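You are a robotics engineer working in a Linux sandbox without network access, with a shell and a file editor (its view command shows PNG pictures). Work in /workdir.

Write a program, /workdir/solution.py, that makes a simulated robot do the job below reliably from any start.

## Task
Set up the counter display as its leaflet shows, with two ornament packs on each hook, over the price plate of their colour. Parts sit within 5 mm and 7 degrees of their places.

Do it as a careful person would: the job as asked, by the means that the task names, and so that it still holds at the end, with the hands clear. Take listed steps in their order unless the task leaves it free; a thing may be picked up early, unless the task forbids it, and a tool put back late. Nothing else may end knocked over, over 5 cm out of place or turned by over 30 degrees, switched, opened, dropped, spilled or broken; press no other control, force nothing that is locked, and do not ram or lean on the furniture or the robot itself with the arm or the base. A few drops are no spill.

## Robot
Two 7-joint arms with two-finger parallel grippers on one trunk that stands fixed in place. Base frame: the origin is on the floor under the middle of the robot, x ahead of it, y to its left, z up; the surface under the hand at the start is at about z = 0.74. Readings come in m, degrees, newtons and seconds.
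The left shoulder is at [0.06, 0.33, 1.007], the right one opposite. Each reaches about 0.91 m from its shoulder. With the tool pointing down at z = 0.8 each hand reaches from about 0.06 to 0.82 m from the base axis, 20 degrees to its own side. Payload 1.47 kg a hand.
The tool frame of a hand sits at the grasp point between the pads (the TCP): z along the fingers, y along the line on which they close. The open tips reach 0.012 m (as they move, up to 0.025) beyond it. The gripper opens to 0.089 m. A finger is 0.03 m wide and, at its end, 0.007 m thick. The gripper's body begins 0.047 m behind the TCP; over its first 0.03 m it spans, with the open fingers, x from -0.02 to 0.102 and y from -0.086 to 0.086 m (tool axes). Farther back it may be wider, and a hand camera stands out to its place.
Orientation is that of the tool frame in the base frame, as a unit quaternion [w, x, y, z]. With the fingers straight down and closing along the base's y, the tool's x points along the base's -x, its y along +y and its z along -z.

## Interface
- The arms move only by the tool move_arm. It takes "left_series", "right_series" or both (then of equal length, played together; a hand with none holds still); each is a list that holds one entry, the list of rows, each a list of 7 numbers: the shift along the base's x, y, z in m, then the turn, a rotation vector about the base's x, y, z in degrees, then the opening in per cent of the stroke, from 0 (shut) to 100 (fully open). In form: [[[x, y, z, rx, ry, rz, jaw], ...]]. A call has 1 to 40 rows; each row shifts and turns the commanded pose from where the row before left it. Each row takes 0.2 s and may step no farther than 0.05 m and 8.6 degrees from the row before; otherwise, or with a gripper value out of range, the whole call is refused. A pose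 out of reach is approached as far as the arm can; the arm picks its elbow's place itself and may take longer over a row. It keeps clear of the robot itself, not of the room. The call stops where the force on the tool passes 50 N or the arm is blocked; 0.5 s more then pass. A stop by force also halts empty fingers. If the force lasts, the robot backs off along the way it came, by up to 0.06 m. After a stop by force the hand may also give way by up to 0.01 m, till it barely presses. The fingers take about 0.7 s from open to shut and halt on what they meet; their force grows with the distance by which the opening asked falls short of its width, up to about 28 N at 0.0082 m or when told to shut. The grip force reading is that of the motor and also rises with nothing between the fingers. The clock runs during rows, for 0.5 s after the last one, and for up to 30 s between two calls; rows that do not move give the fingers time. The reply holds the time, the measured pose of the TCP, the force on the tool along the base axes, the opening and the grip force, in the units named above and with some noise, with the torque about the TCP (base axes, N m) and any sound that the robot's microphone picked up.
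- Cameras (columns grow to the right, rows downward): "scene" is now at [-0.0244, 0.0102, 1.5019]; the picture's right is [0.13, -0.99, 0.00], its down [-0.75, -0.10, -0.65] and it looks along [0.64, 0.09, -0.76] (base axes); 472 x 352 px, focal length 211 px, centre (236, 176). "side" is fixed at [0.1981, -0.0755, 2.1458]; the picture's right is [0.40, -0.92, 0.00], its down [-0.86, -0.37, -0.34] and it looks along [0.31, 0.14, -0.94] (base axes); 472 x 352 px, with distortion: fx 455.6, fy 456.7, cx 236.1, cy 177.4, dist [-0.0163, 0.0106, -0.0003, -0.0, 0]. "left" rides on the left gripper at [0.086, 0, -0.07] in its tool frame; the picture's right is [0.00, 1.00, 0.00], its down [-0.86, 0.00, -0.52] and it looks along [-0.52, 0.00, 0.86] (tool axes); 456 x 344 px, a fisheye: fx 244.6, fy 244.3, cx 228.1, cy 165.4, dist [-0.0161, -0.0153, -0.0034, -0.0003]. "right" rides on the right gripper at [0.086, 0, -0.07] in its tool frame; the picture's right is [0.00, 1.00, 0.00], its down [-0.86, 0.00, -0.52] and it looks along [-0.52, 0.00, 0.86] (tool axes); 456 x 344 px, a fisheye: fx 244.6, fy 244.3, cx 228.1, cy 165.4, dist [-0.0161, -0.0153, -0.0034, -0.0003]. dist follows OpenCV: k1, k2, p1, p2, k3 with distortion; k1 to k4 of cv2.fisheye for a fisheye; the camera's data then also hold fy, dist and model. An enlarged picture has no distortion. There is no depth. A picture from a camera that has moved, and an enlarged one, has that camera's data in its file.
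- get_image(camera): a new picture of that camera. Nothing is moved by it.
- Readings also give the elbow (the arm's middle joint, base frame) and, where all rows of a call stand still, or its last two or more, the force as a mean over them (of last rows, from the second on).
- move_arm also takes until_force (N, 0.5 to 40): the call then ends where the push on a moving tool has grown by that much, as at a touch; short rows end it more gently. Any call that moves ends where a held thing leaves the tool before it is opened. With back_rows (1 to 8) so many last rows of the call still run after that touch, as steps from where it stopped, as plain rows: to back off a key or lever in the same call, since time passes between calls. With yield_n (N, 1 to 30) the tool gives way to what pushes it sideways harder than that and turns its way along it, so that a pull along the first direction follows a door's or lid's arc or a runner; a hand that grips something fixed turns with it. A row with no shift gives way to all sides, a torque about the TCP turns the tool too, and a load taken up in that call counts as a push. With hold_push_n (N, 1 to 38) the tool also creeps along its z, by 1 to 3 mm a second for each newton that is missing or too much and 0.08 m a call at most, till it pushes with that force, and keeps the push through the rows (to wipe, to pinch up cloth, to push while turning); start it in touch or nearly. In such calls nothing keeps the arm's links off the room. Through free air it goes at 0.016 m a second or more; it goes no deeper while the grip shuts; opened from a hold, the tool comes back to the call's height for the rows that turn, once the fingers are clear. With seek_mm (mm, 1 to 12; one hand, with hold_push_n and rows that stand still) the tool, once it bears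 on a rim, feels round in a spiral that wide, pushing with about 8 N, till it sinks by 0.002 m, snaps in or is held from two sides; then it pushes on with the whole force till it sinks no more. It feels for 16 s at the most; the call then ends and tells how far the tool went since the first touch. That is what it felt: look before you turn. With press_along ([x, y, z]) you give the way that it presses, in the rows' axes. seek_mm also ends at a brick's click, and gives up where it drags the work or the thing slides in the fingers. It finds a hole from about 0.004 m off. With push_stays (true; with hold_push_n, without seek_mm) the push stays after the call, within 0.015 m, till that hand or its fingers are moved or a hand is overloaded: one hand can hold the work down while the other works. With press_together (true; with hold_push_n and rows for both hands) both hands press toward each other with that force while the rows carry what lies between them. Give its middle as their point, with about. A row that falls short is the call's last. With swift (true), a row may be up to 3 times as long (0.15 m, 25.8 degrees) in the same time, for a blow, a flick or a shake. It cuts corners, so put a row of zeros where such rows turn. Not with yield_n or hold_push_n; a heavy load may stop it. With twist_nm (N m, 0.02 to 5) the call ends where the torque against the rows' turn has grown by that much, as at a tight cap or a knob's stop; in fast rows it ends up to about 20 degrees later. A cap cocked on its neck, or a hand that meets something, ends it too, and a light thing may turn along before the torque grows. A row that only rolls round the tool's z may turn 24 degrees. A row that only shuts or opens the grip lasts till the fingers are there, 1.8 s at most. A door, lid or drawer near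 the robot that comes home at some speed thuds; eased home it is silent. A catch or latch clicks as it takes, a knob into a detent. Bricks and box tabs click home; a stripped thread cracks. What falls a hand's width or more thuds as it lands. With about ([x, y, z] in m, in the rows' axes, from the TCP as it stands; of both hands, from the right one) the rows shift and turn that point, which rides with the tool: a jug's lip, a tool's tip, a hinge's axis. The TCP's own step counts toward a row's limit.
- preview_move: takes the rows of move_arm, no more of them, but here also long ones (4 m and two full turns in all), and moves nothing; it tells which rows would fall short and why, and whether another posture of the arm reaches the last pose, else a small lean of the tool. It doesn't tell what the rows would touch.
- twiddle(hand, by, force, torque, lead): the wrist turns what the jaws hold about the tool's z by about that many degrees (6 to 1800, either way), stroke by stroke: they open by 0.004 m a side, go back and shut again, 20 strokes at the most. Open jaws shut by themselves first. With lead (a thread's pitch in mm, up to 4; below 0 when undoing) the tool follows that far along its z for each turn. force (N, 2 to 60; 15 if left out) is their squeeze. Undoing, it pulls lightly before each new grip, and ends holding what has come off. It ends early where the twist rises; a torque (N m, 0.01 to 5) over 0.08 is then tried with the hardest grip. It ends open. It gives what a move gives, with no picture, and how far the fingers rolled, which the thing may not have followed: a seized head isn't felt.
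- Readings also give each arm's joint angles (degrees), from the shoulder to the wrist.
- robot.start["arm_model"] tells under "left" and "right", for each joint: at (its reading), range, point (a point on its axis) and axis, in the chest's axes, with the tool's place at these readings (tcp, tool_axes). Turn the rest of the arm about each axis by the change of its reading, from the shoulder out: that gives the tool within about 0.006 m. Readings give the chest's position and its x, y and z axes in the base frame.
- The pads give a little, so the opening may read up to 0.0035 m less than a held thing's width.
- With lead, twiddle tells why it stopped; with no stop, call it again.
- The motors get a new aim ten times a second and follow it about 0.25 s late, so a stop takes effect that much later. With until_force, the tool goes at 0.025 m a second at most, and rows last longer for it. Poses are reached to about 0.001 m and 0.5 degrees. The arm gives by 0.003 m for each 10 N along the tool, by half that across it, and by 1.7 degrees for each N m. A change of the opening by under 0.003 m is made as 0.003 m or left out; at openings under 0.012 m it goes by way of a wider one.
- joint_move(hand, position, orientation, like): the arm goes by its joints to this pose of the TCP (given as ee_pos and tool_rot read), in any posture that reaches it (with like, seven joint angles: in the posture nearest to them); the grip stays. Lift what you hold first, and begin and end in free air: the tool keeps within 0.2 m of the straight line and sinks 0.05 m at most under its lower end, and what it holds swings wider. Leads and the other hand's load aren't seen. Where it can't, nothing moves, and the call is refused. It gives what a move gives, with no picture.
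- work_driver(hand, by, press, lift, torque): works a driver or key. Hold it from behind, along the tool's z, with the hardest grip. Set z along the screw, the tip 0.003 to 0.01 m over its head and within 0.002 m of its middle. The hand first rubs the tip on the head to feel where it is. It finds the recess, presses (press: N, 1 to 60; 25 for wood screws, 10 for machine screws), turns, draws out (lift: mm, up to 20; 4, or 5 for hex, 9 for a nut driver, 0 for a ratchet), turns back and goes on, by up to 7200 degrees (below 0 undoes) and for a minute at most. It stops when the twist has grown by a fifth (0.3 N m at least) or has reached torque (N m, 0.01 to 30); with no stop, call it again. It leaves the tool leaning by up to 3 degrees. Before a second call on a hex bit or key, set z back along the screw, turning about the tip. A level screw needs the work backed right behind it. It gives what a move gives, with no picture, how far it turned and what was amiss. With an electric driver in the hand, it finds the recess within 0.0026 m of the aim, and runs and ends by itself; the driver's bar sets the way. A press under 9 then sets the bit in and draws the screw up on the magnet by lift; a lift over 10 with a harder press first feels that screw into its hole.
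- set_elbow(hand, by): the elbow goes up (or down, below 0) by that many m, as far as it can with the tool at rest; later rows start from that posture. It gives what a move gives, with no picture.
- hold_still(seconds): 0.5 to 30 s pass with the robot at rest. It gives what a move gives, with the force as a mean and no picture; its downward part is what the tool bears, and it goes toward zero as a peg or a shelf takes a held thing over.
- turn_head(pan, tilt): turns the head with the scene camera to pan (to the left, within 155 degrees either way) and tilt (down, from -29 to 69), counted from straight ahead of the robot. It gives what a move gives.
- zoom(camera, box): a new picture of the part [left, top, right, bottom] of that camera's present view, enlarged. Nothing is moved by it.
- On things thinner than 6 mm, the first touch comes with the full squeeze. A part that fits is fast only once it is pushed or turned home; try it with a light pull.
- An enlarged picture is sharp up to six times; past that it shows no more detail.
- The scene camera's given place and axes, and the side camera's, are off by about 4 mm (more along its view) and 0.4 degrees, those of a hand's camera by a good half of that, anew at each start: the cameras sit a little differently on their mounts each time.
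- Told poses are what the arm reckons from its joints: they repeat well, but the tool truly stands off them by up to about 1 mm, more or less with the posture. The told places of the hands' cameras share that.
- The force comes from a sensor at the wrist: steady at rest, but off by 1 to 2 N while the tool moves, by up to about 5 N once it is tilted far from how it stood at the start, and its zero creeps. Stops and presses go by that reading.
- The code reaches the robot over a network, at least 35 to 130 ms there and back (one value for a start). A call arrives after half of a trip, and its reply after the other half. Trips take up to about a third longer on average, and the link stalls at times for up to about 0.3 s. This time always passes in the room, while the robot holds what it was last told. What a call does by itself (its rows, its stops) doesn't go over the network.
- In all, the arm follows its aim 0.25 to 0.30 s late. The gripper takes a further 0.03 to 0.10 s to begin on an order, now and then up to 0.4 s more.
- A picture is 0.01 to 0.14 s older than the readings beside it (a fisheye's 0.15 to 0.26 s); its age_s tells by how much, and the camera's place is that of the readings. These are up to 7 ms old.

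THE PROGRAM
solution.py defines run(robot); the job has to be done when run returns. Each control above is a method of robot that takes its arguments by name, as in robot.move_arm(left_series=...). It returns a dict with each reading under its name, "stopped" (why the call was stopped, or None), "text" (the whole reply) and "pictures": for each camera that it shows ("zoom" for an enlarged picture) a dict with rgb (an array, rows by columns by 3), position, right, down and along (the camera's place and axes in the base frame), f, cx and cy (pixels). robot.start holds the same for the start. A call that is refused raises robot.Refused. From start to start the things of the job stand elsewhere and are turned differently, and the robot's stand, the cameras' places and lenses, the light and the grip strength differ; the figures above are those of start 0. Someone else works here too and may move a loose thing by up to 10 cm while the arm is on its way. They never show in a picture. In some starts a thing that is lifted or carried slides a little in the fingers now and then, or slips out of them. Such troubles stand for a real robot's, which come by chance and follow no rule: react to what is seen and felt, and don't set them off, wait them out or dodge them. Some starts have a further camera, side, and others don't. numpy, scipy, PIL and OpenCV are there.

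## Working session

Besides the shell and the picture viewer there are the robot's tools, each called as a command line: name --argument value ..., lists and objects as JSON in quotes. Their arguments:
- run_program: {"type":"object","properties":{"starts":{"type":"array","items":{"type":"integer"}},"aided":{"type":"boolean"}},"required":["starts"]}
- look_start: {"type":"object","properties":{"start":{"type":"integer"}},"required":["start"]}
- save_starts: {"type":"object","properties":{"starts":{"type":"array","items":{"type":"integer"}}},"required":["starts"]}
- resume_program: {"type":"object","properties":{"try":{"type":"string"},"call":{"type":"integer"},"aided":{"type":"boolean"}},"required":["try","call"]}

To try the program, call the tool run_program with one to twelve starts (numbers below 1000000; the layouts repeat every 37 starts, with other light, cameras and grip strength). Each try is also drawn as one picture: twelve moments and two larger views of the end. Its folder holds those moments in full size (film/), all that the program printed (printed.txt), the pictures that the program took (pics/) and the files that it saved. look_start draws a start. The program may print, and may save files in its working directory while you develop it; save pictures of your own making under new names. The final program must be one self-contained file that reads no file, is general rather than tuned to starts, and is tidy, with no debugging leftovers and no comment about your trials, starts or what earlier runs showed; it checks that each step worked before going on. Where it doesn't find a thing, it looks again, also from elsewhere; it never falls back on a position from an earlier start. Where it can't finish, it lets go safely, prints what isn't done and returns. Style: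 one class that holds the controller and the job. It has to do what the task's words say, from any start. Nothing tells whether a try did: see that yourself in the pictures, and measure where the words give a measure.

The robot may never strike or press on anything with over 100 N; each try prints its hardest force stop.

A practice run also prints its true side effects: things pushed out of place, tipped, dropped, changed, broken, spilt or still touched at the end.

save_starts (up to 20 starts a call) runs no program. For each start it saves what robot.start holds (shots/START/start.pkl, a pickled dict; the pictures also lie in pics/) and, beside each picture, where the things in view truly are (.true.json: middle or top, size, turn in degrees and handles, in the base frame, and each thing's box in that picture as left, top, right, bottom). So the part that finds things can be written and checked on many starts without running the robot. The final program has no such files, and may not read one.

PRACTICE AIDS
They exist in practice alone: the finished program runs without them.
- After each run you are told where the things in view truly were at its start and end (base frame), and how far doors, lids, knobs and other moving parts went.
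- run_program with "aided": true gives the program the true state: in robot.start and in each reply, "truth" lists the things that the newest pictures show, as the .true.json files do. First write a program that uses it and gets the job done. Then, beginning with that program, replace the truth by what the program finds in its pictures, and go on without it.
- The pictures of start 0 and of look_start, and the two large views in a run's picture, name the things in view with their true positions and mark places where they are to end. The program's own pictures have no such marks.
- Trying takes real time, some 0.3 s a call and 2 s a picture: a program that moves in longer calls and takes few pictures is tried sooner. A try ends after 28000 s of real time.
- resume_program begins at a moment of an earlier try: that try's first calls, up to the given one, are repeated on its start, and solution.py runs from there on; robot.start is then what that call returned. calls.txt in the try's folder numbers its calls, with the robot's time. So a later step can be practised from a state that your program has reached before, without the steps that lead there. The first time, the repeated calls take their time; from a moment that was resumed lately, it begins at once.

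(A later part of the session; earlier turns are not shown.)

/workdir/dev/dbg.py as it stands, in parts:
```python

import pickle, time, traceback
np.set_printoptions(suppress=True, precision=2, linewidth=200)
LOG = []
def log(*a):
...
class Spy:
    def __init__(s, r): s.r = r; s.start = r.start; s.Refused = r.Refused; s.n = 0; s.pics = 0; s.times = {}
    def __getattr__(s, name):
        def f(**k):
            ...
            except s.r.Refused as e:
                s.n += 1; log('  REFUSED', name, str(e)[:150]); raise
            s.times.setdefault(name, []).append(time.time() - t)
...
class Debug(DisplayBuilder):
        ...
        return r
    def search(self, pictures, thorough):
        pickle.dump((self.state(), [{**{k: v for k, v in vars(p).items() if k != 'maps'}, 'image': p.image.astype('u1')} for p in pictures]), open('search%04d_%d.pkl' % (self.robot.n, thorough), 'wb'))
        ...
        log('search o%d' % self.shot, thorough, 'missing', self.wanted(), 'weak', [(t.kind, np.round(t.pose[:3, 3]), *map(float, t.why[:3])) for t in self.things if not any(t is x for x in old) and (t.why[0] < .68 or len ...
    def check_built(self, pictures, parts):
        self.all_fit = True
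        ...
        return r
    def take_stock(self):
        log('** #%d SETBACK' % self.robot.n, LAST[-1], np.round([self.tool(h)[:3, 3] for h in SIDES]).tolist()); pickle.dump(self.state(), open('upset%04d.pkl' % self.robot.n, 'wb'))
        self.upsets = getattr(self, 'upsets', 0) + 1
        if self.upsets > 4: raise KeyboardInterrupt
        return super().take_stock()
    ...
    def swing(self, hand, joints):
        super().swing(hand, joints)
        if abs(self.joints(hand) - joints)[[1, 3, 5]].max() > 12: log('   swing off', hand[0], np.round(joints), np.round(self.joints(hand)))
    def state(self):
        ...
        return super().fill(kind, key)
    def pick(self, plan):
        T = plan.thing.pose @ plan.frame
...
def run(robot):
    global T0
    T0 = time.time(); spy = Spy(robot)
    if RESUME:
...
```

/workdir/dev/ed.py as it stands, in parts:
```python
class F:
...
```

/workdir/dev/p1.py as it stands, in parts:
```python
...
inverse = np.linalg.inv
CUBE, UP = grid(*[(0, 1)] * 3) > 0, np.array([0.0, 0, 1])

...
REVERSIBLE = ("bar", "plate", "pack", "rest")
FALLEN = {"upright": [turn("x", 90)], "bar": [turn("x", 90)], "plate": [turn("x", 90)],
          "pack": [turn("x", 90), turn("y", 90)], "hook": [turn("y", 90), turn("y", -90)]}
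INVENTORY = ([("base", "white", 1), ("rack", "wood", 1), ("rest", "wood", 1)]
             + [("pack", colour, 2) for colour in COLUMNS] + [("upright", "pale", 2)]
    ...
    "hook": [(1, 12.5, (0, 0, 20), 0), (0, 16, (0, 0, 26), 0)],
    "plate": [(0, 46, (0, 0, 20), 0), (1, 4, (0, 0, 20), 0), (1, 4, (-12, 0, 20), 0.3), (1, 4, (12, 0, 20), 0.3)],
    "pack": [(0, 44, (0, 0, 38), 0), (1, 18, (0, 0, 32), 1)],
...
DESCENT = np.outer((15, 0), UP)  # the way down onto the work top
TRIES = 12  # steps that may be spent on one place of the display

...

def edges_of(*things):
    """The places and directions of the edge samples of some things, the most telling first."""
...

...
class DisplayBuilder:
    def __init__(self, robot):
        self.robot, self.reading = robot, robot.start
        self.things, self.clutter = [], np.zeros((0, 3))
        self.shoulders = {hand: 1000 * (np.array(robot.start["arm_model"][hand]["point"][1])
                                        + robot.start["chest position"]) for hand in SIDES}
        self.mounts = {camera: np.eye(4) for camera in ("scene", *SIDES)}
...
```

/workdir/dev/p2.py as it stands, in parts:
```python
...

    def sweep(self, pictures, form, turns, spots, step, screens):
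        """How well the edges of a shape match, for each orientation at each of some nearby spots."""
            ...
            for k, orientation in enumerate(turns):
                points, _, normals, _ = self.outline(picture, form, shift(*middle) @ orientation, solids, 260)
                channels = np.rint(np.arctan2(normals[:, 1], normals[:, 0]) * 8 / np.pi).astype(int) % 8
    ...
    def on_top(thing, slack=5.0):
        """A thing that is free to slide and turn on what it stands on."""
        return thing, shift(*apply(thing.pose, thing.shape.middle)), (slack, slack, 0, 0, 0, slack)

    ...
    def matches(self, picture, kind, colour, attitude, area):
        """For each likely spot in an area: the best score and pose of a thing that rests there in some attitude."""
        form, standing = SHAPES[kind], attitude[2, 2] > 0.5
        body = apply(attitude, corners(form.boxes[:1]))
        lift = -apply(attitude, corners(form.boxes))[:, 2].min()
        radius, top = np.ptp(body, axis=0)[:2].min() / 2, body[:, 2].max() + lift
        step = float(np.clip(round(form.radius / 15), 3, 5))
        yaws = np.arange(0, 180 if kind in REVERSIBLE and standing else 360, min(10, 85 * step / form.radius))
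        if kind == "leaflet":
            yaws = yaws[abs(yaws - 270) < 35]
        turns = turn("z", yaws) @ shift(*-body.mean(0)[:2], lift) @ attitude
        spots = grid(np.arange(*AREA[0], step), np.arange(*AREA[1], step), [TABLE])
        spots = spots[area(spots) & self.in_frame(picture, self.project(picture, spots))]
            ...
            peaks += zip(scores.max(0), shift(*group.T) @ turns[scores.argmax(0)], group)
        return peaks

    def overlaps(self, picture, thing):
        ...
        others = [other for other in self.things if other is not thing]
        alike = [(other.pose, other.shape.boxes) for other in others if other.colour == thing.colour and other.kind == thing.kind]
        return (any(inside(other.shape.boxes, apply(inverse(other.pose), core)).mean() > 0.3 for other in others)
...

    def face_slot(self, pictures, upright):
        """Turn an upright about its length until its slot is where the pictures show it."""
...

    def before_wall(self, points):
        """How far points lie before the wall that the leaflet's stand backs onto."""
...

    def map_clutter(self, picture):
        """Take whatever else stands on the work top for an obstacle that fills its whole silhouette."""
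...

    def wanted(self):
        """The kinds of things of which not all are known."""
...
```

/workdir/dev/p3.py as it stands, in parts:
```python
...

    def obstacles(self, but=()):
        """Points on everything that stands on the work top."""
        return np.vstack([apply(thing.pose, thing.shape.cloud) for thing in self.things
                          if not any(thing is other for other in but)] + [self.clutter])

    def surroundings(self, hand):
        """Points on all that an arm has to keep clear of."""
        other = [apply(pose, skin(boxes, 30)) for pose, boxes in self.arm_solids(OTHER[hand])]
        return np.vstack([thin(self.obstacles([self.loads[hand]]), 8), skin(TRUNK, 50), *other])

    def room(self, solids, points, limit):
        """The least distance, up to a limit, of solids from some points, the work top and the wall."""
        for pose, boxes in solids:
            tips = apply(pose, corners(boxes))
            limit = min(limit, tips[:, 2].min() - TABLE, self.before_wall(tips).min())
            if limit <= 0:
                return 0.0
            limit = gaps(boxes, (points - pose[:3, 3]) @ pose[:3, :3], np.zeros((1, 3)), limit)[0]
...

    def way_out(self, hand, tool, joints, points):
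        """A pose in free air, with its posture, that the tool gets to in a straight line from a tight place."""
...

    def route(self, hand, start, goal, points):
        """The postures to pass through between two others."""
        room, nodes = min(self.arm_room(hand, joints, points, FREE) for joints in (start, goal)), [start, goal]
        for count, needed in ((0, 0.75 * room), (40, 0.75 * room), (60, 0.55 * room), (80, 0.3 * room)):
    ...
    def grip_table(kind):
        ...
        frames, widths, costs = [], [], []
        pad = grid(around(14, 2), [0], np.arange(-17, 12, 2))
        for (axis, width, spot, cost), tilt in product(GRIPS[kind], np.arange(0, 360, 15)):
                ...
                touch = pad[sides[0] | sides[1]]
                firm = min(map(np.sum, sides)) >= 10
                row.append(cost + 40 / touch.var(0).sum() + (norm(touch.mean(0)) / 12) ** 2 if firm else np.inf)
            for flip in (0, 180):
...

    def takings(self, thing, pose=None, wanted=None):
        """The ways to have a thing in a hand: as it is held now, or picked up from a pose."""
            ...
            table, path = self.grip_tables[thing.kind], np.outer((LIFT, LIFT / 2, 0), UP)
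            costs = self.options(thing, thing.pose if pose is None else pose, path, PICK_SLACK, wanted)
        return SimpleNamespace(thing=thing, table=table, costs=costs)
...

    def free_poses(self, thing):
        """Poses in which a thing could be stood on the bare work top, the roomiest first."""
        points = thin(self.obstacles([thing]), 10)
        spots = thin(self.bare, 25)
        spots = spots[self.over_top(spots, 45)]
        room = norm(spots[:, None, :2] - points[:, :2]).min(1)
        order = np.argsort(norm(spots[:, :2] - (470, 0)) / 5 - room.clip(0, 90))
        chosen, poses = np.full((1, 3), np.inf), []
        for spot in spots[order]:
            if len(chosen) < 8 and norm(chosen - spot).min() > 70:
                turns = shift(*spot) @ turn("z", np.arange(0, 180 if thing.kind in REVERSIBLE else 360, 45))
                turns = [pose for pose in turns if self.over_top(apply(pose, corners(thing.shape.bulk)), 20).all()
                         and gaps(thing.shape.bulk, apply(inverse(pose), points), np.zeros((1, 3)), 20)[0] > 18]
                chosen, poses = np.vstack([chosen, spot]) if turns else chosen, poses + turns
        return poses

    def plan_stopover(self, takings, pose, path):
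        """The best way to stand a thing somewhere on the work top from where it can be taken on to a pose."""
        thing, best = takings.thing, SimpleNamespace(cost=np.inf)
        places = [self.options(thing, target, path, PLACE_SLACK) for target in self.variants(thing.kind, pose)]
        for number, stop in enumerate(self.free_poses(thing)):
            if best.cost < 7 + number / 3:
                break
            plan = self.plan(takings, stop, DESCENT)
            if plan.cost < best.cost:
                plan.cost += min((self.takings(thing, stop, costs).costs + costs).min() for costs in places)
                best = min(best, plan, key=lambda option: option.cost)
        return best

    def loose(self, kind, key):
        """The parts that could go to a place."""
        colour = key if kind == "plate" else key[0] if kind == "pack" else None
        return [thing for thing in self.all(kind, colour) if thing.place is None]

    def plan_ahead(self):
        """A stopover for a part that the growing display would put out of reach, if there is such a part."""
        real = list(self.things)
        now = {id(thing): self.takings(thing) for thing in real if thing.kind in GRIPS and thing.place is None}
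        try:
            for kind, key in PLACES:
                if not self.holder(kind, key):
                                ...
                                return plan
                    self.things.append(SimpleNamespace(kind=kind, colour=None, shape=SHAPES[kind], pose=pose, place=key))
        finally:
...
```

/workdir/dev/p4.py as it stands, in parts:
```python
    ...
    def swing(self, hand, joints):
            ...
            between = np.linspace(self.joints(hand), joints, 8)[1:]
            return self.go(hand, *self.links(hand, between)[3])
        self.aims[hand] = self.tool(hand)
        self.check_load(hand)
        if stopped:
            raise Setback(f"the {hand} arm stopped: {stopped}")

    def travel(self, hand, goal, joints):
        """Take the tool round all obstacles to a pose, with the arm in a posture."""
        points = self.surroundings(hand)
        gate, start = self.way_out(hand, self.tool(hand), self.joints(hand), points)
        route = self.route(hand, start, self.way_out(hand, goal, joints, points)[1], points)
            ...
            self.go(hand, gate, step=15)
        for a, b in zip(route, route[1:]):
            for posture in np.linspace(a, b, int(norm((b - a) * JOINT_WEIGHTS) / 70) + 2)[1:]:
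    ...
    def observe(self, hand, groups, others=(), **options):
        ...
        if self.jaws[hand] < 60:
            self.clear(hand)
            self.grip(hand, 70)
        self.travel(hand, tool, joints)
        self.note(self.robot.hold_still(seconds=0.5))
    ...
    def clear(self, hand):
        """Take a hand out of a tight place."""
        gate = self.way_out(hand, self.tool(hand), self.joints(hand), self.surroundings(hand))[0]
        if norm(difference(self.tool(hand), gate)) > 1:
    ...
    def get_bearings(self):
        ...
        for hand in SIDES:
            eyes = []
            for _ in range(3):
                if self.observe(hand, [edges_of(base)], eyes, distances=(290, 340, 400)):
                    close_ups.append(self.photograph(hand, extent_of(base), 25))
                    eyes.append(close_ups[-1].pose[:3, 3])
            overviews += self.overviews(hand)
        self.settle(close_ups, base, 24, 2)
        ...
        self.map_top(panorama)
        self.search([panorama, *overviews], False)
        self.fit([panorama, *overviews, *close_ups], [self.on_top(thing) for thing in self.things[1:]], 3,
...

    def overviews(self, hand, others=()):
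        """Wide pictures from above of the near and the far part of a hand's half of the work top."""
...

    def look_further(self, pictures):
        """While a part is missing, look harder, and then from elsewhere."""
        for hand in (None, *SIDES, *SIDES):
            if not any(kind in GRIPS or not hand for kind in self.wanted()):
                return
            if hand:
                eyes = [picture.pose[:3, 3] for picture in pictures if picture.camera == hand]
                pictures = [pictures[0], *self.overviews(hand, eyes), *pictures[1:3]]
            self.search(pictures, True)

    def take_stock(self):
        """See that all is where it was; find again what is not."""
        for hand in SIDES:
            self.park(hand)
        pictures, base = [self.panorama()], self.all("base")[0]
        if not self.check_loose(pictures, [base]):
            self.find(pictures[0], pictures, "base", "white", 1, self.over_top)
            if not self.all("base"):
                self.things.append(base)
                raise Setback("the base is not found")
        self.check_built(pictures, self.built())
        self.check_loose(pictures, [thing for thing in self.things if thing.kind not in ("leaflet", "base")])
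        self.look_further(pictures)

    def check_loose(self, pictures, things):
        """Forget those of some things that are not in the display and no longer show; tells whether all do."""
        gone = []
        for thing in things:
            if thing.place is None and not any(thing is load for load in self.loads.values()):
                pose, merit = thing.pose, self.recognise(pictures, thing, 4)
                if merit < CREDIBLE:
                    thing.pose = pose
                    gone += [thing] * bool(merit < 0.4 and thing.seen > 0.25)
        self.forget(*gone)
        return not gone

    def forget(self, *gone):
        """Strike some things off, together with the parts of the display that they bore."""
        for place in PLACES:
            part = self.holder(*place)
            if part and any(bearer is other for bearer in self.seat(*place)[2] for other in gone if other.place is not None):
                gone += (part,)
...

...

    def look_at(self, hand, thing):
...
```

View /workdir/v/a.png

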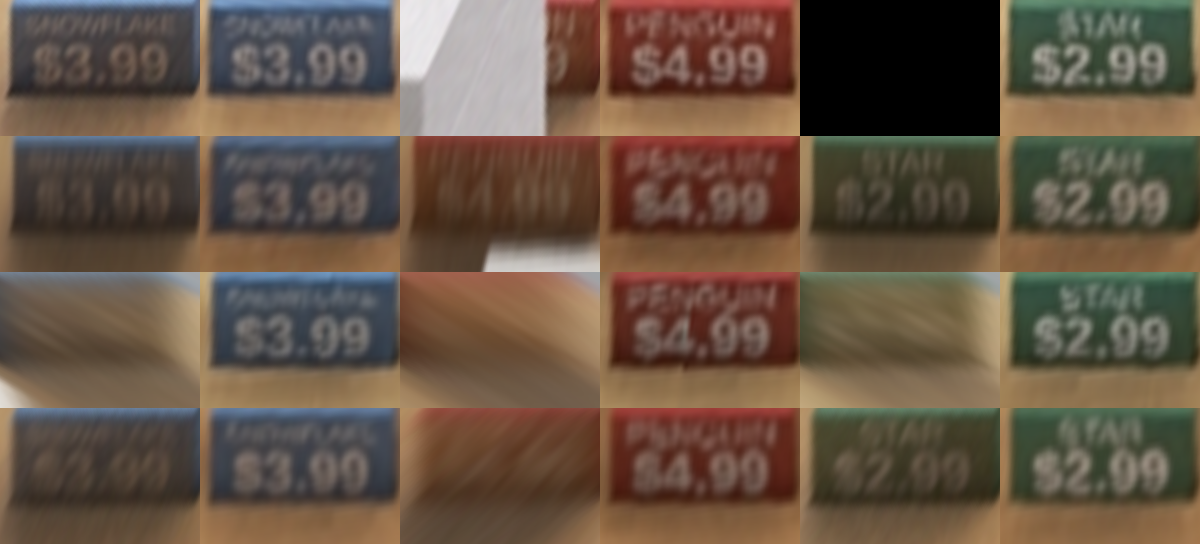

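```bash
cd /workdir/dev; cat > t2.py <<'E'
from ed import F
with F('p1.py') as f:
    f.cut('FALLEN = {','INVENTORY =','''# The attitudes in which things rest, where upright is not the only one.
ATTITUDES = {"leaflet": [turn("x", -LEAFLET_LEAN)], "upright": turn("x", (0, 90)), "bar": turn("x", (0, 90)),
             "plate": [*turn("x", (0, 90)), turn("y", 90)], "pack": [*turn("x", (0, 90)), turn("y", 90)],
             "hook": [np.eye(4), *turn("x", (4.7, 4.7, 17.5, -90)) @ turn("y", (90, -90, 180, 0))]}
MARKS = {"upright": SLOT_FLOOR - 1, "bar": NOTCH_FLOOR - 1}  # above this height, edges tell which way a part faces
PRINT = grid(around(11, 0.5), (-2.1, 2.1), np.arange(23, 28, 0.5))  # the name along the top of a price plate
SWAY = ROD[-1] + grid((-4.5, 4.5), (-3, 10), (-6, 0))  # where the play of the display can bring the tip of a hook
''')
    f.rep('''def edges_of(*things):''','''def make(kind, colour, pose, place=None):
    return SimpleNamespace(kind=kind, colour=colour, shape=SHAPES[kind], pose=pose, place=place)


def resting(kind):
    """The poses in which a kind of thing rests over the origin, the usual one first."""
    form = SHAPES[kind]
    return [shift(*-apply(attitude, form.boxes[0].mean(0))[:2], -apply(attitude, corners(form.bulk))[:, 2].min())
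            @ attitude for attitude in ATTITUDES.get(kind, [np.eye(4)])]


def middle_of(thing):
    return apply(thing.pose, thing.shape.middle)


def edges_of(*things):''')
    f.rep('''        self.things, self.clutter = [], np.zeros((0, 3))
''','''        self.things, self.clutter = [], np.zeros((0, 3))
        self.last_seen, self.false_leads = {}, []
''')
    f.rep('TRIES = 12','TRIES = 16')
    f.rep('''    "plate": [(0, 46, (0, 0, 20), 0), (1, 4, (0, 0, 20), 0), (1, 4, (-12, 0, 20), 0.3), (1, 4, (12, 0, 20), 0.3)],''',
'''    "plate": [(0, 46, (0, y, 20), abs(y) / 9) for y in (0, -18, 18)] + [(1, 4, (x, 0, 20), abs(x) / 40) for x in (0, -12, 12)],''')
with F('p2.py') as f:
    f.rep("shift(*apply(thing.pose, thing.shape.middle))","shift(*middle_of(thing))")
    f.cut('        form, standing = SHAPES[kind]','        spots = grid(np.arange(*AREA[0], step)','''        form, standing = SHAPES[kind], attitude[2, 2] > 0.5
        body = apply(attitude, corners(form.boxes[:1]))
        radius, top = np.ptp(body, axis=0)[:2].min() / 2, body[:, 2].max()
        step = float(np.clip(round(form.radius / 15), 3, 5))
        yaws = np.arange(0, 180 if kind in REVERSIBLE and standing else 360, min(10, 85 * step / form.radius))
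        turns = turn("z", yaws[abs(yaws - 270) < 35] if kind == "leaflet" else yaws) @ attitude
''')
    f.rep("if other.colour == thing.colour and other.kind == thing.kind]","if other.colour == thing.colour and other.kind in GRIPS]")
    f.cut("    def face_slot(self","    def before_wall(self",'''    def orient(self, pictures, thing, flips=(0,)):
        """Of the ways round that give a part much the same outline, take the one that some pictures show."""
        middle, form = shift(*thing.shape.middle), thing.shape
        rolls = turn("z", (0, 90, 180, 270) if thing.kind == "upright" else [0])
        poses = (thing.pose @ middle @ turn("y", flips)[:, None] @ rolls @ inverse(middle)).reshape(-1, 4, 4)
        scores = np.zeros(len(poses))
        for picture in self.showing(pictures, thing):
            screens = self.screens(picture, [thing])
            if thing.kind in MARKS:
                marks = SimpleNamespace(boxes=form.boxes, edges=form.edges[form.edges[:, 2] > MARKS[thing.kind]])
                scores += self.sweep([picture], marks, poses, grid(*[around(2.4, 0.8)] * 3), 0.8, [screens]).max(1)
            elif thing.kind == "plate":
                for k, pose in enumerate(poses):
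                    points = apply(pose, PRINT)
                    seen = ~self.hidden(points, self.viewpoint(picture)[:3, 3], [(pose, form.boxes), *screens])
                    if seen.mean() > 0.2:
                        scores[k] += self.sample(picture, self.colours(picture)[0], points[seen]).std()
        thing.pose = poses[scores.argmax()]

    def suggest(self, source, pictures, kind, colour, attitude, area, count):
        """The best few matches, with their merits in all pictures, that one picture suggests within an area."""
        candidates, taken = [], np.full((1, 3), np.inf)
        for _, pose, spot in sorted(self.matches(source, kind, colour, attitude, area), key=lambda peak: -peak[0]):
            thing = make(kind, colour, pose)
            if len(candidates) < count and norm(taken - spot).min() > 11 and not self.overlaps(source, thing):
                taken = np.vstack([taken, spot])
                candidates.append((self.merit(pictures, thing, self.recognise(pictures, thing, 8)), thing))
        return sorted(candidates, key=lambda candidate: -candidate[0])

    def find(self, source, pictures, kind, colour, count, area):
        """Add up to so many things of a kind that stand within an area."""
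        for merit, thing in self.suggest(source, pictures, kind, colour, resting(kind)[0], area, 2 + 3 * count):
            if count and merit > CREDIBLE and not self.overlaps(source, thing):
                self.orient(pictures, thing)
                self.things.append(thing)
                count -= 1

    def pin_down(self, pictures, thing):
        """Find a thing near its pose in any attitude, as it may lean on something; tells how credible it is."""
        form, core = thing.shape, shift(*thing.shape.boxes[0].mean(0))
        near = [(other.pose, other.shape.boxes) for other in self.things if other is not thing
                and norm(apply(other.pose, other.shape.cloud) - middle_of(thing)).min() < form.radius + 30]
        turns = np.tile(np.eye(4), (3600, 1, 1))
        turns[:, :3, :3] = Rotation.random(len(turns), self.chance).as_matrix()
        turns[:1200] = turn("z", self.chance.uniform(0, 360, 1200)) @ self.chance.choice(resting(thing.kind), 1200)
        turns[:, :3, 3] = (thing.pose @ core)[:3, 3]
        poses = turns @ inverse(core)
        for reach, step, keep, spread in ((20, 4, 60, 6), (6, 3, 20, 3), (3, 1.5, 8, 0)):
            moves = grid(*[around(reach, step)] * 3)
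            moves = moves[moves[:, 2] + (poses @ core)[:, 2, 3].max() > TABLE]
            scores = self.sweep(pictures, form, poses, moves, step, [near] * len(pictures), 120)
            best = np.argsort(-scores.max(1))[:keep]
            poses = shift(*moves[scores[best].argmax(1)].T) @ poses[best]
            if spread:
                tilts = [twist([0, 0, 0, *angles]) for angles in self.chance.normal(0, spread, (20, 3))]
                poses = (poses[:, None] @ core @ [np.eye(4), *tilts] @ inverse(core)).reshape(-1, 4, 4)
        fits = []
        for thing.pose in poses:
            share = self.fit(pictures, [(thing, shift(*middle_of(thing)), (5, 5, 5, 8, 8, 8))], 3)[0]
            fits.append((self.merit(pictures, thing, share), thing.pose))
        merit, thing.pose = max(fits, key=lambda entry: entry[0])
        return merit

    def lay(self, thing):
        """Set a thing level on its support, if it nearly is."""
        middle, axis = middle_of(thing), thing.pose[:3, abs(thing.pose[2, :3]).argmax()]
        lean = np.degrees(np.cross(np.sign(axis[2]) * axis, UP))
        if norm(lean) < 3:
            thing.pose = twist([*middle, *lean]) @ shift(*-middle) @ thing.pose
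        gap = extent_of(thing)[:, 2].min() - self.support(thing.kind, middle[None], False)[0]
        if abs(gap) < 3:
            thing.pose = shift(z=-gap) @ thing.pose

''')
    f.rep("def sweep(self, pictures, form, turns, spots, step, screens):","def sweep(self, pictures, form, turns, spots, step, screens, samples=260):")
    f.rep("shift(*middle) @ orientation, solids, 260)","shift(*middle) @ orientation, solids, samples)")
    f.rep("        return peaks\n","        return peaks\n")
    f.rep("key=lambda peak: -peak[0]):","key=lambda peak: -peak[0])[:1500]:")
    s=f.s[f.s.index("    def wanted(self"):]
    f.rep(s,'''    def missing(self):
        """The kinds and colours of the parts of which not all are known."""
        return [(kind, colour) for kind, colour, count in INVENTORY
                if kind in GRIPS and len(self.all(kind, colour)) < count]

    def search(self, pictures, entries):
        """Look for what is not known of some entries of the inventory, where such things are kept."""
        for (kind, colour, count), source in product(entries, pictures):
            def area(spots):
                racked = self.support(kind, spots, True) == TABLE + RACK_FLOOR
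                return self.in_room(spots, 0) & (racked if kind in ("upright", "plate") else True)

            if len(self.all(kind, colour)) < count:
                self.find(source, pictures, kind, colour, count - len(self.all(kind, colour)), area)
''')
    f.rep("    def map_clutter(self",'''    def in_room(self, points, margin=-60):
        return self.over_top(points, margin) & (self.before_wall(points) > 0)

    def map_clutter(self''')
with F('p3.py') as f:
    f.cut("    def obstacles(self","    def room(self",'''    def obstacles(self, but=()):
        """Points on everything that stands on the work top."""
        things = [thing for thing in self.things if not any(thing is other for other in but)]
        sway = [apply(thing.pose, SWAY) for thing in things if thing.kind == "hook" and thing.place]
        return np.vstack([apply(thing.pose, thing.shape.cloud) for thing in things] + sway + [self.clutter])

    def surroundings(self, hand, cell=8):
        """Points on all that an arm has to keep clear of; nothing can be where it is now."""
        other = [apply(pose, skin(boxes, 30)) for pose, boxes in self.arm_solids(OTHER[hand])]
        groups = [(thin(self.obstacles([self.loads[hand]]), cell), 0.5),
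                  (np.vstack([skin(TRUNK + 25 * SHRINK, 50), *other]), FREE)]
        for pose, boxes in self.arm_solids(hand)[1:]:
            groups = [(points[~inside(boxes - margin * SHRINK, apply(inverse(pose), points))], margin)
                      for points, margin in groups]
        return np.vstack([points for points, _ in groups])

''')
    f.cut("    def way_out(self","    def route(self",'''    def way_out(self, hand, tool, joints):
        """A pose in free air, with its posture, that the tool gets to in a roomy straight line from a tight place."""
        points = self.surroundings(hand, 3)
        start = self.arm_room(hand, joints, points, FREE)
        best = 30 / (start + 1), tool, joints
        inward = unit((self.shoulders[hand] - tool[:3, 3]) * (1, 1, 0))
        ways = [UP - tool[:3, 2], -tool[:3, 2], UP, UP + inward, UP + 3 * inward, -tool[:3, 1], tool[:3, 1]]
        for way in unit(np.array(ways)) if start < FREE else ():
            posture, risk, dread = joints, 0, self.chance.uniform(1, 1.5)
            for length in np.arange(8, 200, 8):
                pose = shift(*length * way) @ tool
                posture = self.akin(hand, pose, posture)
                room = -1 if posture is None else self.arm_room(hand, posture, points, FREE)
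                if room < min(start - 0.5, 4) or room <= 0 and length > 25:
                    break
                risk += dread / (room + 1) ** 2
                best = min(best, (risk + 30 / (room + 1), pose, posture), key=lambda entry: entry[0])
                if risk + 30 / (FREE + 1) >= best[0]:
                    break
        return best[1:]

''')
    f.rep('''    def route(self, hand, start, goal, points):
        """The postures to pass through between two others."""
''','''    def route(self, hand, goal):
        """The postures to pass through on the way to another."""
        start, points = self.joints(hand), self.surroundings(hand)
''')
    f.rep("pad = grid(around(14, 2), [0], np.arange(-17, 12, 2))","pad = grid(np.arange(-14.5, 15), [0], np.arange(-16.5, 12))")
    f.rep("firm = min(map(np.sum, sides)) >= 10","firm = min(map(np.sum, sides)) >= (4 if kind == \"plate\" else 40)")
    f.rep("row.append(cost + 40 / touch.var(0).sum() + (norm(touch.mean(0)) / 12) ** 2 if firm else np.inf)","row.append(cost + 40 / (1 + touch.var(0).sum()) + norm(touch.mean(0) / 12) ** 2 if firm else np.inf)")
    f.cut("    def free_poses(self","    def loose(self",'''    def free_poses(self, thing):
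        """Poses in which a thing could be put on the bare work top: upright ones first, and of these the roomiest."""
        points = thin(self.obstacles([thing]), 10)
        spots = thin(self.bare, 25)
        spots = spots[self.over_top(spots, 45)]
        room = norm(spots[:, None, :2] - points[:, :2]).min(1)
        spots = spots[np.argsort(norm(spots[:, :2] - (470, 0)) / 5 - room.clip(0, 90))]
        for number, attitude in enumerate(resting(thing.kind)[:3]):
            turns = turn("z", np.arange(0, 180 if thing.kind in REVERSIBLE and not number else 360, 45)) @ attitude
            chosen = np.full((1, 3), np.inf)
            for spot in spots:
                if len(chosen) < (5 if number else 8) and norm(chosen - spot).min() > 70:
                    poses = [pose for pose in shift(*spot) @ turns
                             if self.over_top(apply(pose, corners(thing.shape.bulk)), 20).all()
                             and self.room([(shift(z=20) @ pose, thing.shape.bulk)], points + 20 * UP, 19) > 18]
                    chosen = np.vstack([chosen, spot]) if poses else chosen
                    yield from poses

    def plan_stopover(self, takings, pose, path):
        """The best way to put a thing down where it can be taken on to a pose, at once or by further stopovers."""
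        thing, best = takings.thing, SimpleNamespace(cost=np.inf)
        onward = np.min([self.options(thing, target, path, PLACE_SLACK)
                         for target in self.variants(thing.kind, pose)], 0)
        for number, stop in enumerate(self.free_poses(thing)):
            if best.cost < 7 + number / 3:
                break
            costs = self.takings(thing, stop).costs
            remainder = (costs + onward).min()
            if np.isfinite(remainder):
                onward = np.minimum(onward, costs + remainder + 3)
                plan = self.plan(takings, stop, DESCENT)
                plan.cost += remainder
                best = min(best, plan, key=lambda option: option.cost)
        return best

    @staticmethod
    def colour_for(kind, key):
        return {"plate": key, "pack": np.ravel(key)[0], "upright": "pale", "hook": "dark"}.get(kind)

''')
    f.rep('''        colour = key if kind == "plate" else key[0] if kind == "pack" else None
        return [thing for thing in self.all(kind, colour) if thing.place is None]''','''        return [thing for thing in self.all(kind, self.colour_for(kind, key)) if thing.place is None]''')
    f.rep("SimpleNamespace(kind=kind, colour=None, shape=SHAPES[kind], pose=pose, place=key)","make(kind, None, pose, key)")
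    f.rep("def takings(self, thing, pose=None, wanted=None):","def takings(self, thing, pose=None):")
    f.rep("path, PICK_SLACK, wanted)","path, PICK_SLACK)")
with F('p1.py') as f:
    f.rep("CUBE, UP = grid(*[(0, 1)] * 3) > 0, np.array([0.0, 0, 1])","CUBE, UP, SHRINK = grid(*[(0, 1)] * 3) > 0, np.array([0.0, 0, 1]), np.array([[1], [-1]])")
with F('p4.py') as f:
    f.rep('''            return self.go(hand, *self.links(hand, between)[3])
        self.aims[hand] = self.tool(hand)
        self.check_load(hand)
        if stopped:
            raise Setback(f"the {hand} arm stopped: {stopped}")
''','''            stopped = self.glide(hand, self.links(hand, between)[3])
        self.aims[hand] = self.tool(hand)
        self.check_load(hand)
        if stopped or abs(self.joints(hand) - joints)[3:].max() > 30:
            raise Setback(f"the {hand} arm did not reach its posture: {stopped or 'it took another'}")
''')
    f.cut("        points = self.surroundings(hand)\n        gate, start","        for a, b in zip(route",'''        self.clear(hand)
        route = self.route(hand, self.way_out(hand, goal, joints)[1])
''')
    f.rep("gate = self.way_out(hand, self.tool(hand), self.joints(hand), self.surroundings(hand))[0]","gate = self.way_out(hand, self.tool(hand), self.joints(hand))[0]")
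    f.rep('''            eyes = []
            for _ in range(3):
                if self.observe(hand, [edges_of(base)], eyes, distances=(290, 340, 400)):
                    close_ups.append(self.photograph(hand, extent_of(base), 25))
                    eyes.append(close_ups[-1].pose[:3, 3])
''','''            close_ups += self.close_ups(hand, base, 25, distances=(290, 340, 400))
''')
    f.rep("self.search([panorama, *overviews], False)","self.search([panorama, *overviews], INVENTORY)")
    f.rep("    def overviews(self",'''    def close_ups(self, hand, thing, margin, **options):
        """Pictures of a thing from three sides."""
        pictures = []
        for _ in range(3):
            if self.observe(hand, [edges_of(thing)], [picture.pose[:3, 3] for picture in pictures], **options):
                pictures.append(self.photograph(hand, extent_of(thing), margin))
        return pictures

    def overviews(self''')
    f.cut("    def look_further(self","    def take_stock(self",'''    def look_further(self, pictures):
        """While a part is missing, follow up what may be it, and then look from elsewhere."""
        for hand in (None, *SIDES):
            if hand and self.missing():
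                eyes = [picture.pose[:3, 3] for picture in pictures if picture.camera == hand]
                pictures = [pictures[0], *self.overviews(hand, eyes)]
            for kind, colour in self.missing():
                self.track_down(pictures, kind, colour)

    def track_down(self, pictures, kind, colour):
        """Examine the likeliest things that may be a missing part, until none of its kind and colour is missing."""
        leads = [lead for source, attitude in product(pictures, resting(kind))
                 for lead in self.suggest(source, pictures, kind, colour, attitude, self.in_room, 4)]

        def promise(lead):
            spot = middle_of(lead[1])
            strayed = norm((spot - self.last_seen.get((kind, colour), spot))[:2])
            tried = sum(norm(spot - other) < 30 for other in self.false_leads)
            return lead[0] - np.clip(strayed - 150, 0, 300) / 1000 - 0.25 * tried

        for _ in range(3):
            leads = [lead for lead in leads if not self.overlaps(pictures[0], lead[1])]
            if (kind, colour) not in self.missing() or not leads or max(map(promise, leads)) < 0.15:
                return
            self.examine(make(kind, colour, max(leads, key=promise)[1].pose))

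    def examine(self, thing):
        """Look closely at what may be a part, and take it for one if it is."""
        spot = middle_of(thing)
        self.things.append(thing)
        try:
            pictures = []
            for hand in sorted(SIDES, key=lambda hand: -SIDES[hand] * spot[1]):
                if len(pictures) < 2:
                    self.park(OTHER[hand])
                    pictures += self.close_ups(hand, thing, 50, lowest=28)
        finally:
            self.things = self.things[:-1]
        if len(pictures) < 2 or self.pin_down(pictures, thing) < CREDIBLE or self.overlaps(pictures[0], thing):
            return self.false_leads.append(spot)
        self.orient(pictures, thing, flips=(0, 180))
        self.lay(thing)
        self.things.append(thing)

    def adopt(self, pictures):
        """Fill those open places in which a missing part shows."""
        for kind, key in self.open_places():
            if (kind, self.colour_for(kind, key)) not in self.missing():
                return
            thing = make(kind, self.colour_for(kind, key), self.seat(kind, key)[0], key)
            if self.merit(pictures, thing, self.fit(pictures, [self.play_of(thing)], 5)[0]) < CREDIBLE + 0.1:
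                return
            self.things.append(thing)

''')
    f.rep('''        self.look_further(pictures)

    def check_loose''','''        self.search(pictures, [entry for entry in INVENTORY if entry[0] not in GRIPS])
        self.adopt(pictures)
        self.look_further(pictures)

    def check_loose''')
    f.rep('''        self.things = [thing for thing in self.things if not any(thing is other for other in gone)]
''','''        self.things = [thing for thing in self.things if not any(thing is other for other in gone)]
        self.last_seen.update({(thing.kind, thing.colour): middle_of(thing) for thing in gone})
''')
    f.rep('''        if thing.kind == "upright":
            self.face_slot([close_up], thing)
''','''        if thing.pose[2, 2] > 0.9:
            self.orient([close_up], thing)
''')
    f.rep('''        self.go(hand, tool @ shift(z=15 - STANDOFF), tool, step=6, until_force=5)
''','''        if np.ptp(extent_of(thing)[:, 2]) < 12:
            self.feel_down(hand, tool, plan.width)
        else:
            self.go(hand, tool @ shift(z=15 - STANDOFF), tool, step=6, until_force=5)
''')
    f.rep("    def pick(self, plan):",'''    def feel_down(self, hand, tool, width):
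        """Bring the fingers round a flat thing, so low that they just clear its support once they are shut."""
        self.go(hand, tool @ shift(z=15 - STANDOFF), shift(z=8) @ tool, step=6, until_force=5)
        self.glide(hand, [shift(z=-7) @ tool], step=0.8, until_force=1.5)
        growth = tip_depth(width) - tip_depth(self.opening(hand))
        self.go(hand, shift(z=0.4 - growth * tool[2, 2]) @ self.tool(hand))

    def pick(self, plan):''')
    f.rep('''            if not self.check_built([picture for picture in pictures if picture], [thing, *bearers]):
                raise Setback(f"the {thing.kind} has not stayed in its place")
''','''            pictures = [picture for picture in pictures if picture]
            if not self.check_built(pictures, [thing, *bearers]):
                raise Setback(f"the {thing.kind} has not stayed in its place")
            self.orient(pictures, thing)
''')
with F('dbg.py') as f:
    f.cut("    def search(self","    def check_built(self",'''    def dump(self, name, pictures, *more):
        pickle.dump((self.state(), [{**{k: v for k, v in vars(p).items() if k != 'maps'}, 'image': p.image.clip(0, 255).astype('u1')} for p in pictures], *more), open('%s%04d.pkl' % (name, self.robot.n), 'wb'))
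    def search(self, pictures, entries):
        self.dump('search', pictures)
        old = list(self.things); super().search(pictures, entries); self.overlay(pictures, self.things, 'search')
        log('search o%d' % self.shot, 'missing', self.missing(), 'weak', [(t.kind, np.round(t.pose[:3, 3]), *map(float, t.why[:3])) for t in self.things if not any(t is x for x in old) and (t.why[0] < .68 or len(old) > 5)])
    def suggest(self, *a):
        q, self.quiet = self.quiet, True
        try: return super().suggest(*a)
        finally: self.quiet = q
    def pin_down(self, pictures, thing):
        self.dump('pin', pictures, (thing.kind, thing.colour, thing.pose)); a = middle_of(thing); t = time.process_time()
        q, self.quiet = self.quiet, True
        r = super().pin_down(pictures, thing); self.quiet = q
        self.overlay(pictures, [thing], 'search'); log('  PIN o%d' % self.shot, thing.kind, np.round(a), '->', np.round(middle_of(thing)), 'up', np.round(thing.pose[2, :3], 2), 'merit %.2f cpu %.0f' % (r, time.process_time() - t))
        return r
    def orient(self, pictures, thing, **k):
        a = thing.pose; super().orient(pictures, thing, **k)
        if norm(difference(a, thing.pose)) > 5 and not self.quiet: log('  ORIENT', thing.kind, np.round(difference(np.eye(4), inverse(a) @ thing.pose)[3:]))
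    def check_load(self, hand):
        load = self.loads[hand]
        if load and DROP.get(START) and load.kind == DROP[START][0] and self.swung and self.tool(hand)[2, 3] > 830 and norm((self.tool(hand)[:3, 3] - self.all('base')[0].pose[:3, 3])[:2]) < DROP[START][1]:
            DROP.pop(START); log('  DROP', np.round(self.tool(hand)[:3, 3])); j = self.jaws[hand]; self.grip(hand, load.width + 15); self.robot.hold_still(seconds=1); self.grip(hand, j)
        self.swung = False
        super().check_load(hand)
    swung = False
''')
    f.rep("        super().swing(hand, joints)\n","        self.swung = True; q = self.joints(hand); n = self.robot.refused\n        try: super().swing(hand, joints)\n        finally:\n            if self.robot.refused > n: log('   from', hand[0], np.round(q), 'to', np.round(joints), np.round(self.links(hand, joints)[3][:3, 3]))\n")
    f.rep("s.n += 1; log('  REFUSED'","s.n += 1; s.refused += 1; log('  REFUSED'")
    f.rep("s.n = 0;","s.n = s.refused = 0;")
    f.rep("    global T0\n","    global T0, START\n    START = round(robot.start['left_ee_pos'][0] * 1e4)\n")
    f.rep("if self.upsets > 4:","if self.upsets > 5:")
    f.rep("import pickle, time, traceback\n","import pickle, time, traceback\nDROP = {}\n")
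E
cat ed.py; python3 t2.py && python3 mk.py; cat feas.py | head -60
```

```text
class F:
    def __init__(s,n): s.n='/workdir/dev/'+n; s.s=open(s.n).read()
    def __enter__(s): return s
    def __exit__(s,t,*a):
        if t is None: open(s.n,'w').write(s.s)
    def rep(s,a,b,c=1):
        assert a in s.s,a
        s.s=s.s.replace(a,b,c)
    def cut(s,a,b,new):
        i=s.s.index(a); j=s.s.index(b,i) if b else len(s.s); s.s=s.s[:i]+new+s.s[j:]
1997 lines
exec(open('/workdir/dev/off.py').read())
def world(n):
    st=pickle.load(open(f'/workdir/shots/{n}/start.pkl','rb'))
    b=DisplayBuilder(SimpleNamespace(start=st)); b.reading=dict(st)
    for h in SIDES: setq(b,h,PARKED)
    b.things,b.top,b.bare=pickle.load(open(f'/workdir/surv/t{n}.pkl','rb'))
    for t in b.things: t.shape=SHAPES[t.kind]
    return b
def desc(p):
    T=p.target@p.frame
    return '%s%.0f/%.0f c%.0f'%(p.hand[0],p.width,np.degrees(np.arccos(-T[2,2])),p.cost)
class Done(Exception): pass
if __name__=='__main__':
  for n in map(int,sys.argv[1:]):
    b=world(n); t0=time.time(); out=[]
    def aside(p): out.append('ASIDE-'+p.thing.kind[:2]); p.thing.pose=p.target
    def pick(p): out.append(p.thing.kind[:2]+':'+desc(p)); p.thing.pose=p.target; p.thing.place=cur[1]
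    b.move_aside=aside; b.pick=pick
    for i in range(30):
        if not b.open_places(): break
        cur=b.open_places()[0]
        p=b.plan_ahead() if len(b.open_places())>11 else None
        if p: out.append('AHEAD'); aside(p); continue
        try: b.fill(*cur)
        except Setback as e:
            out.append('FAIL '+cur[0]); t=b.loose(*cur)[0]; t.pose=b.seat(*cur)[0]; t.place=cur[1]
    base=b.all('base')[0].pose
    print(n,'%.0fs'%(time.time()-t0),' '.join(out),flush=True)
```

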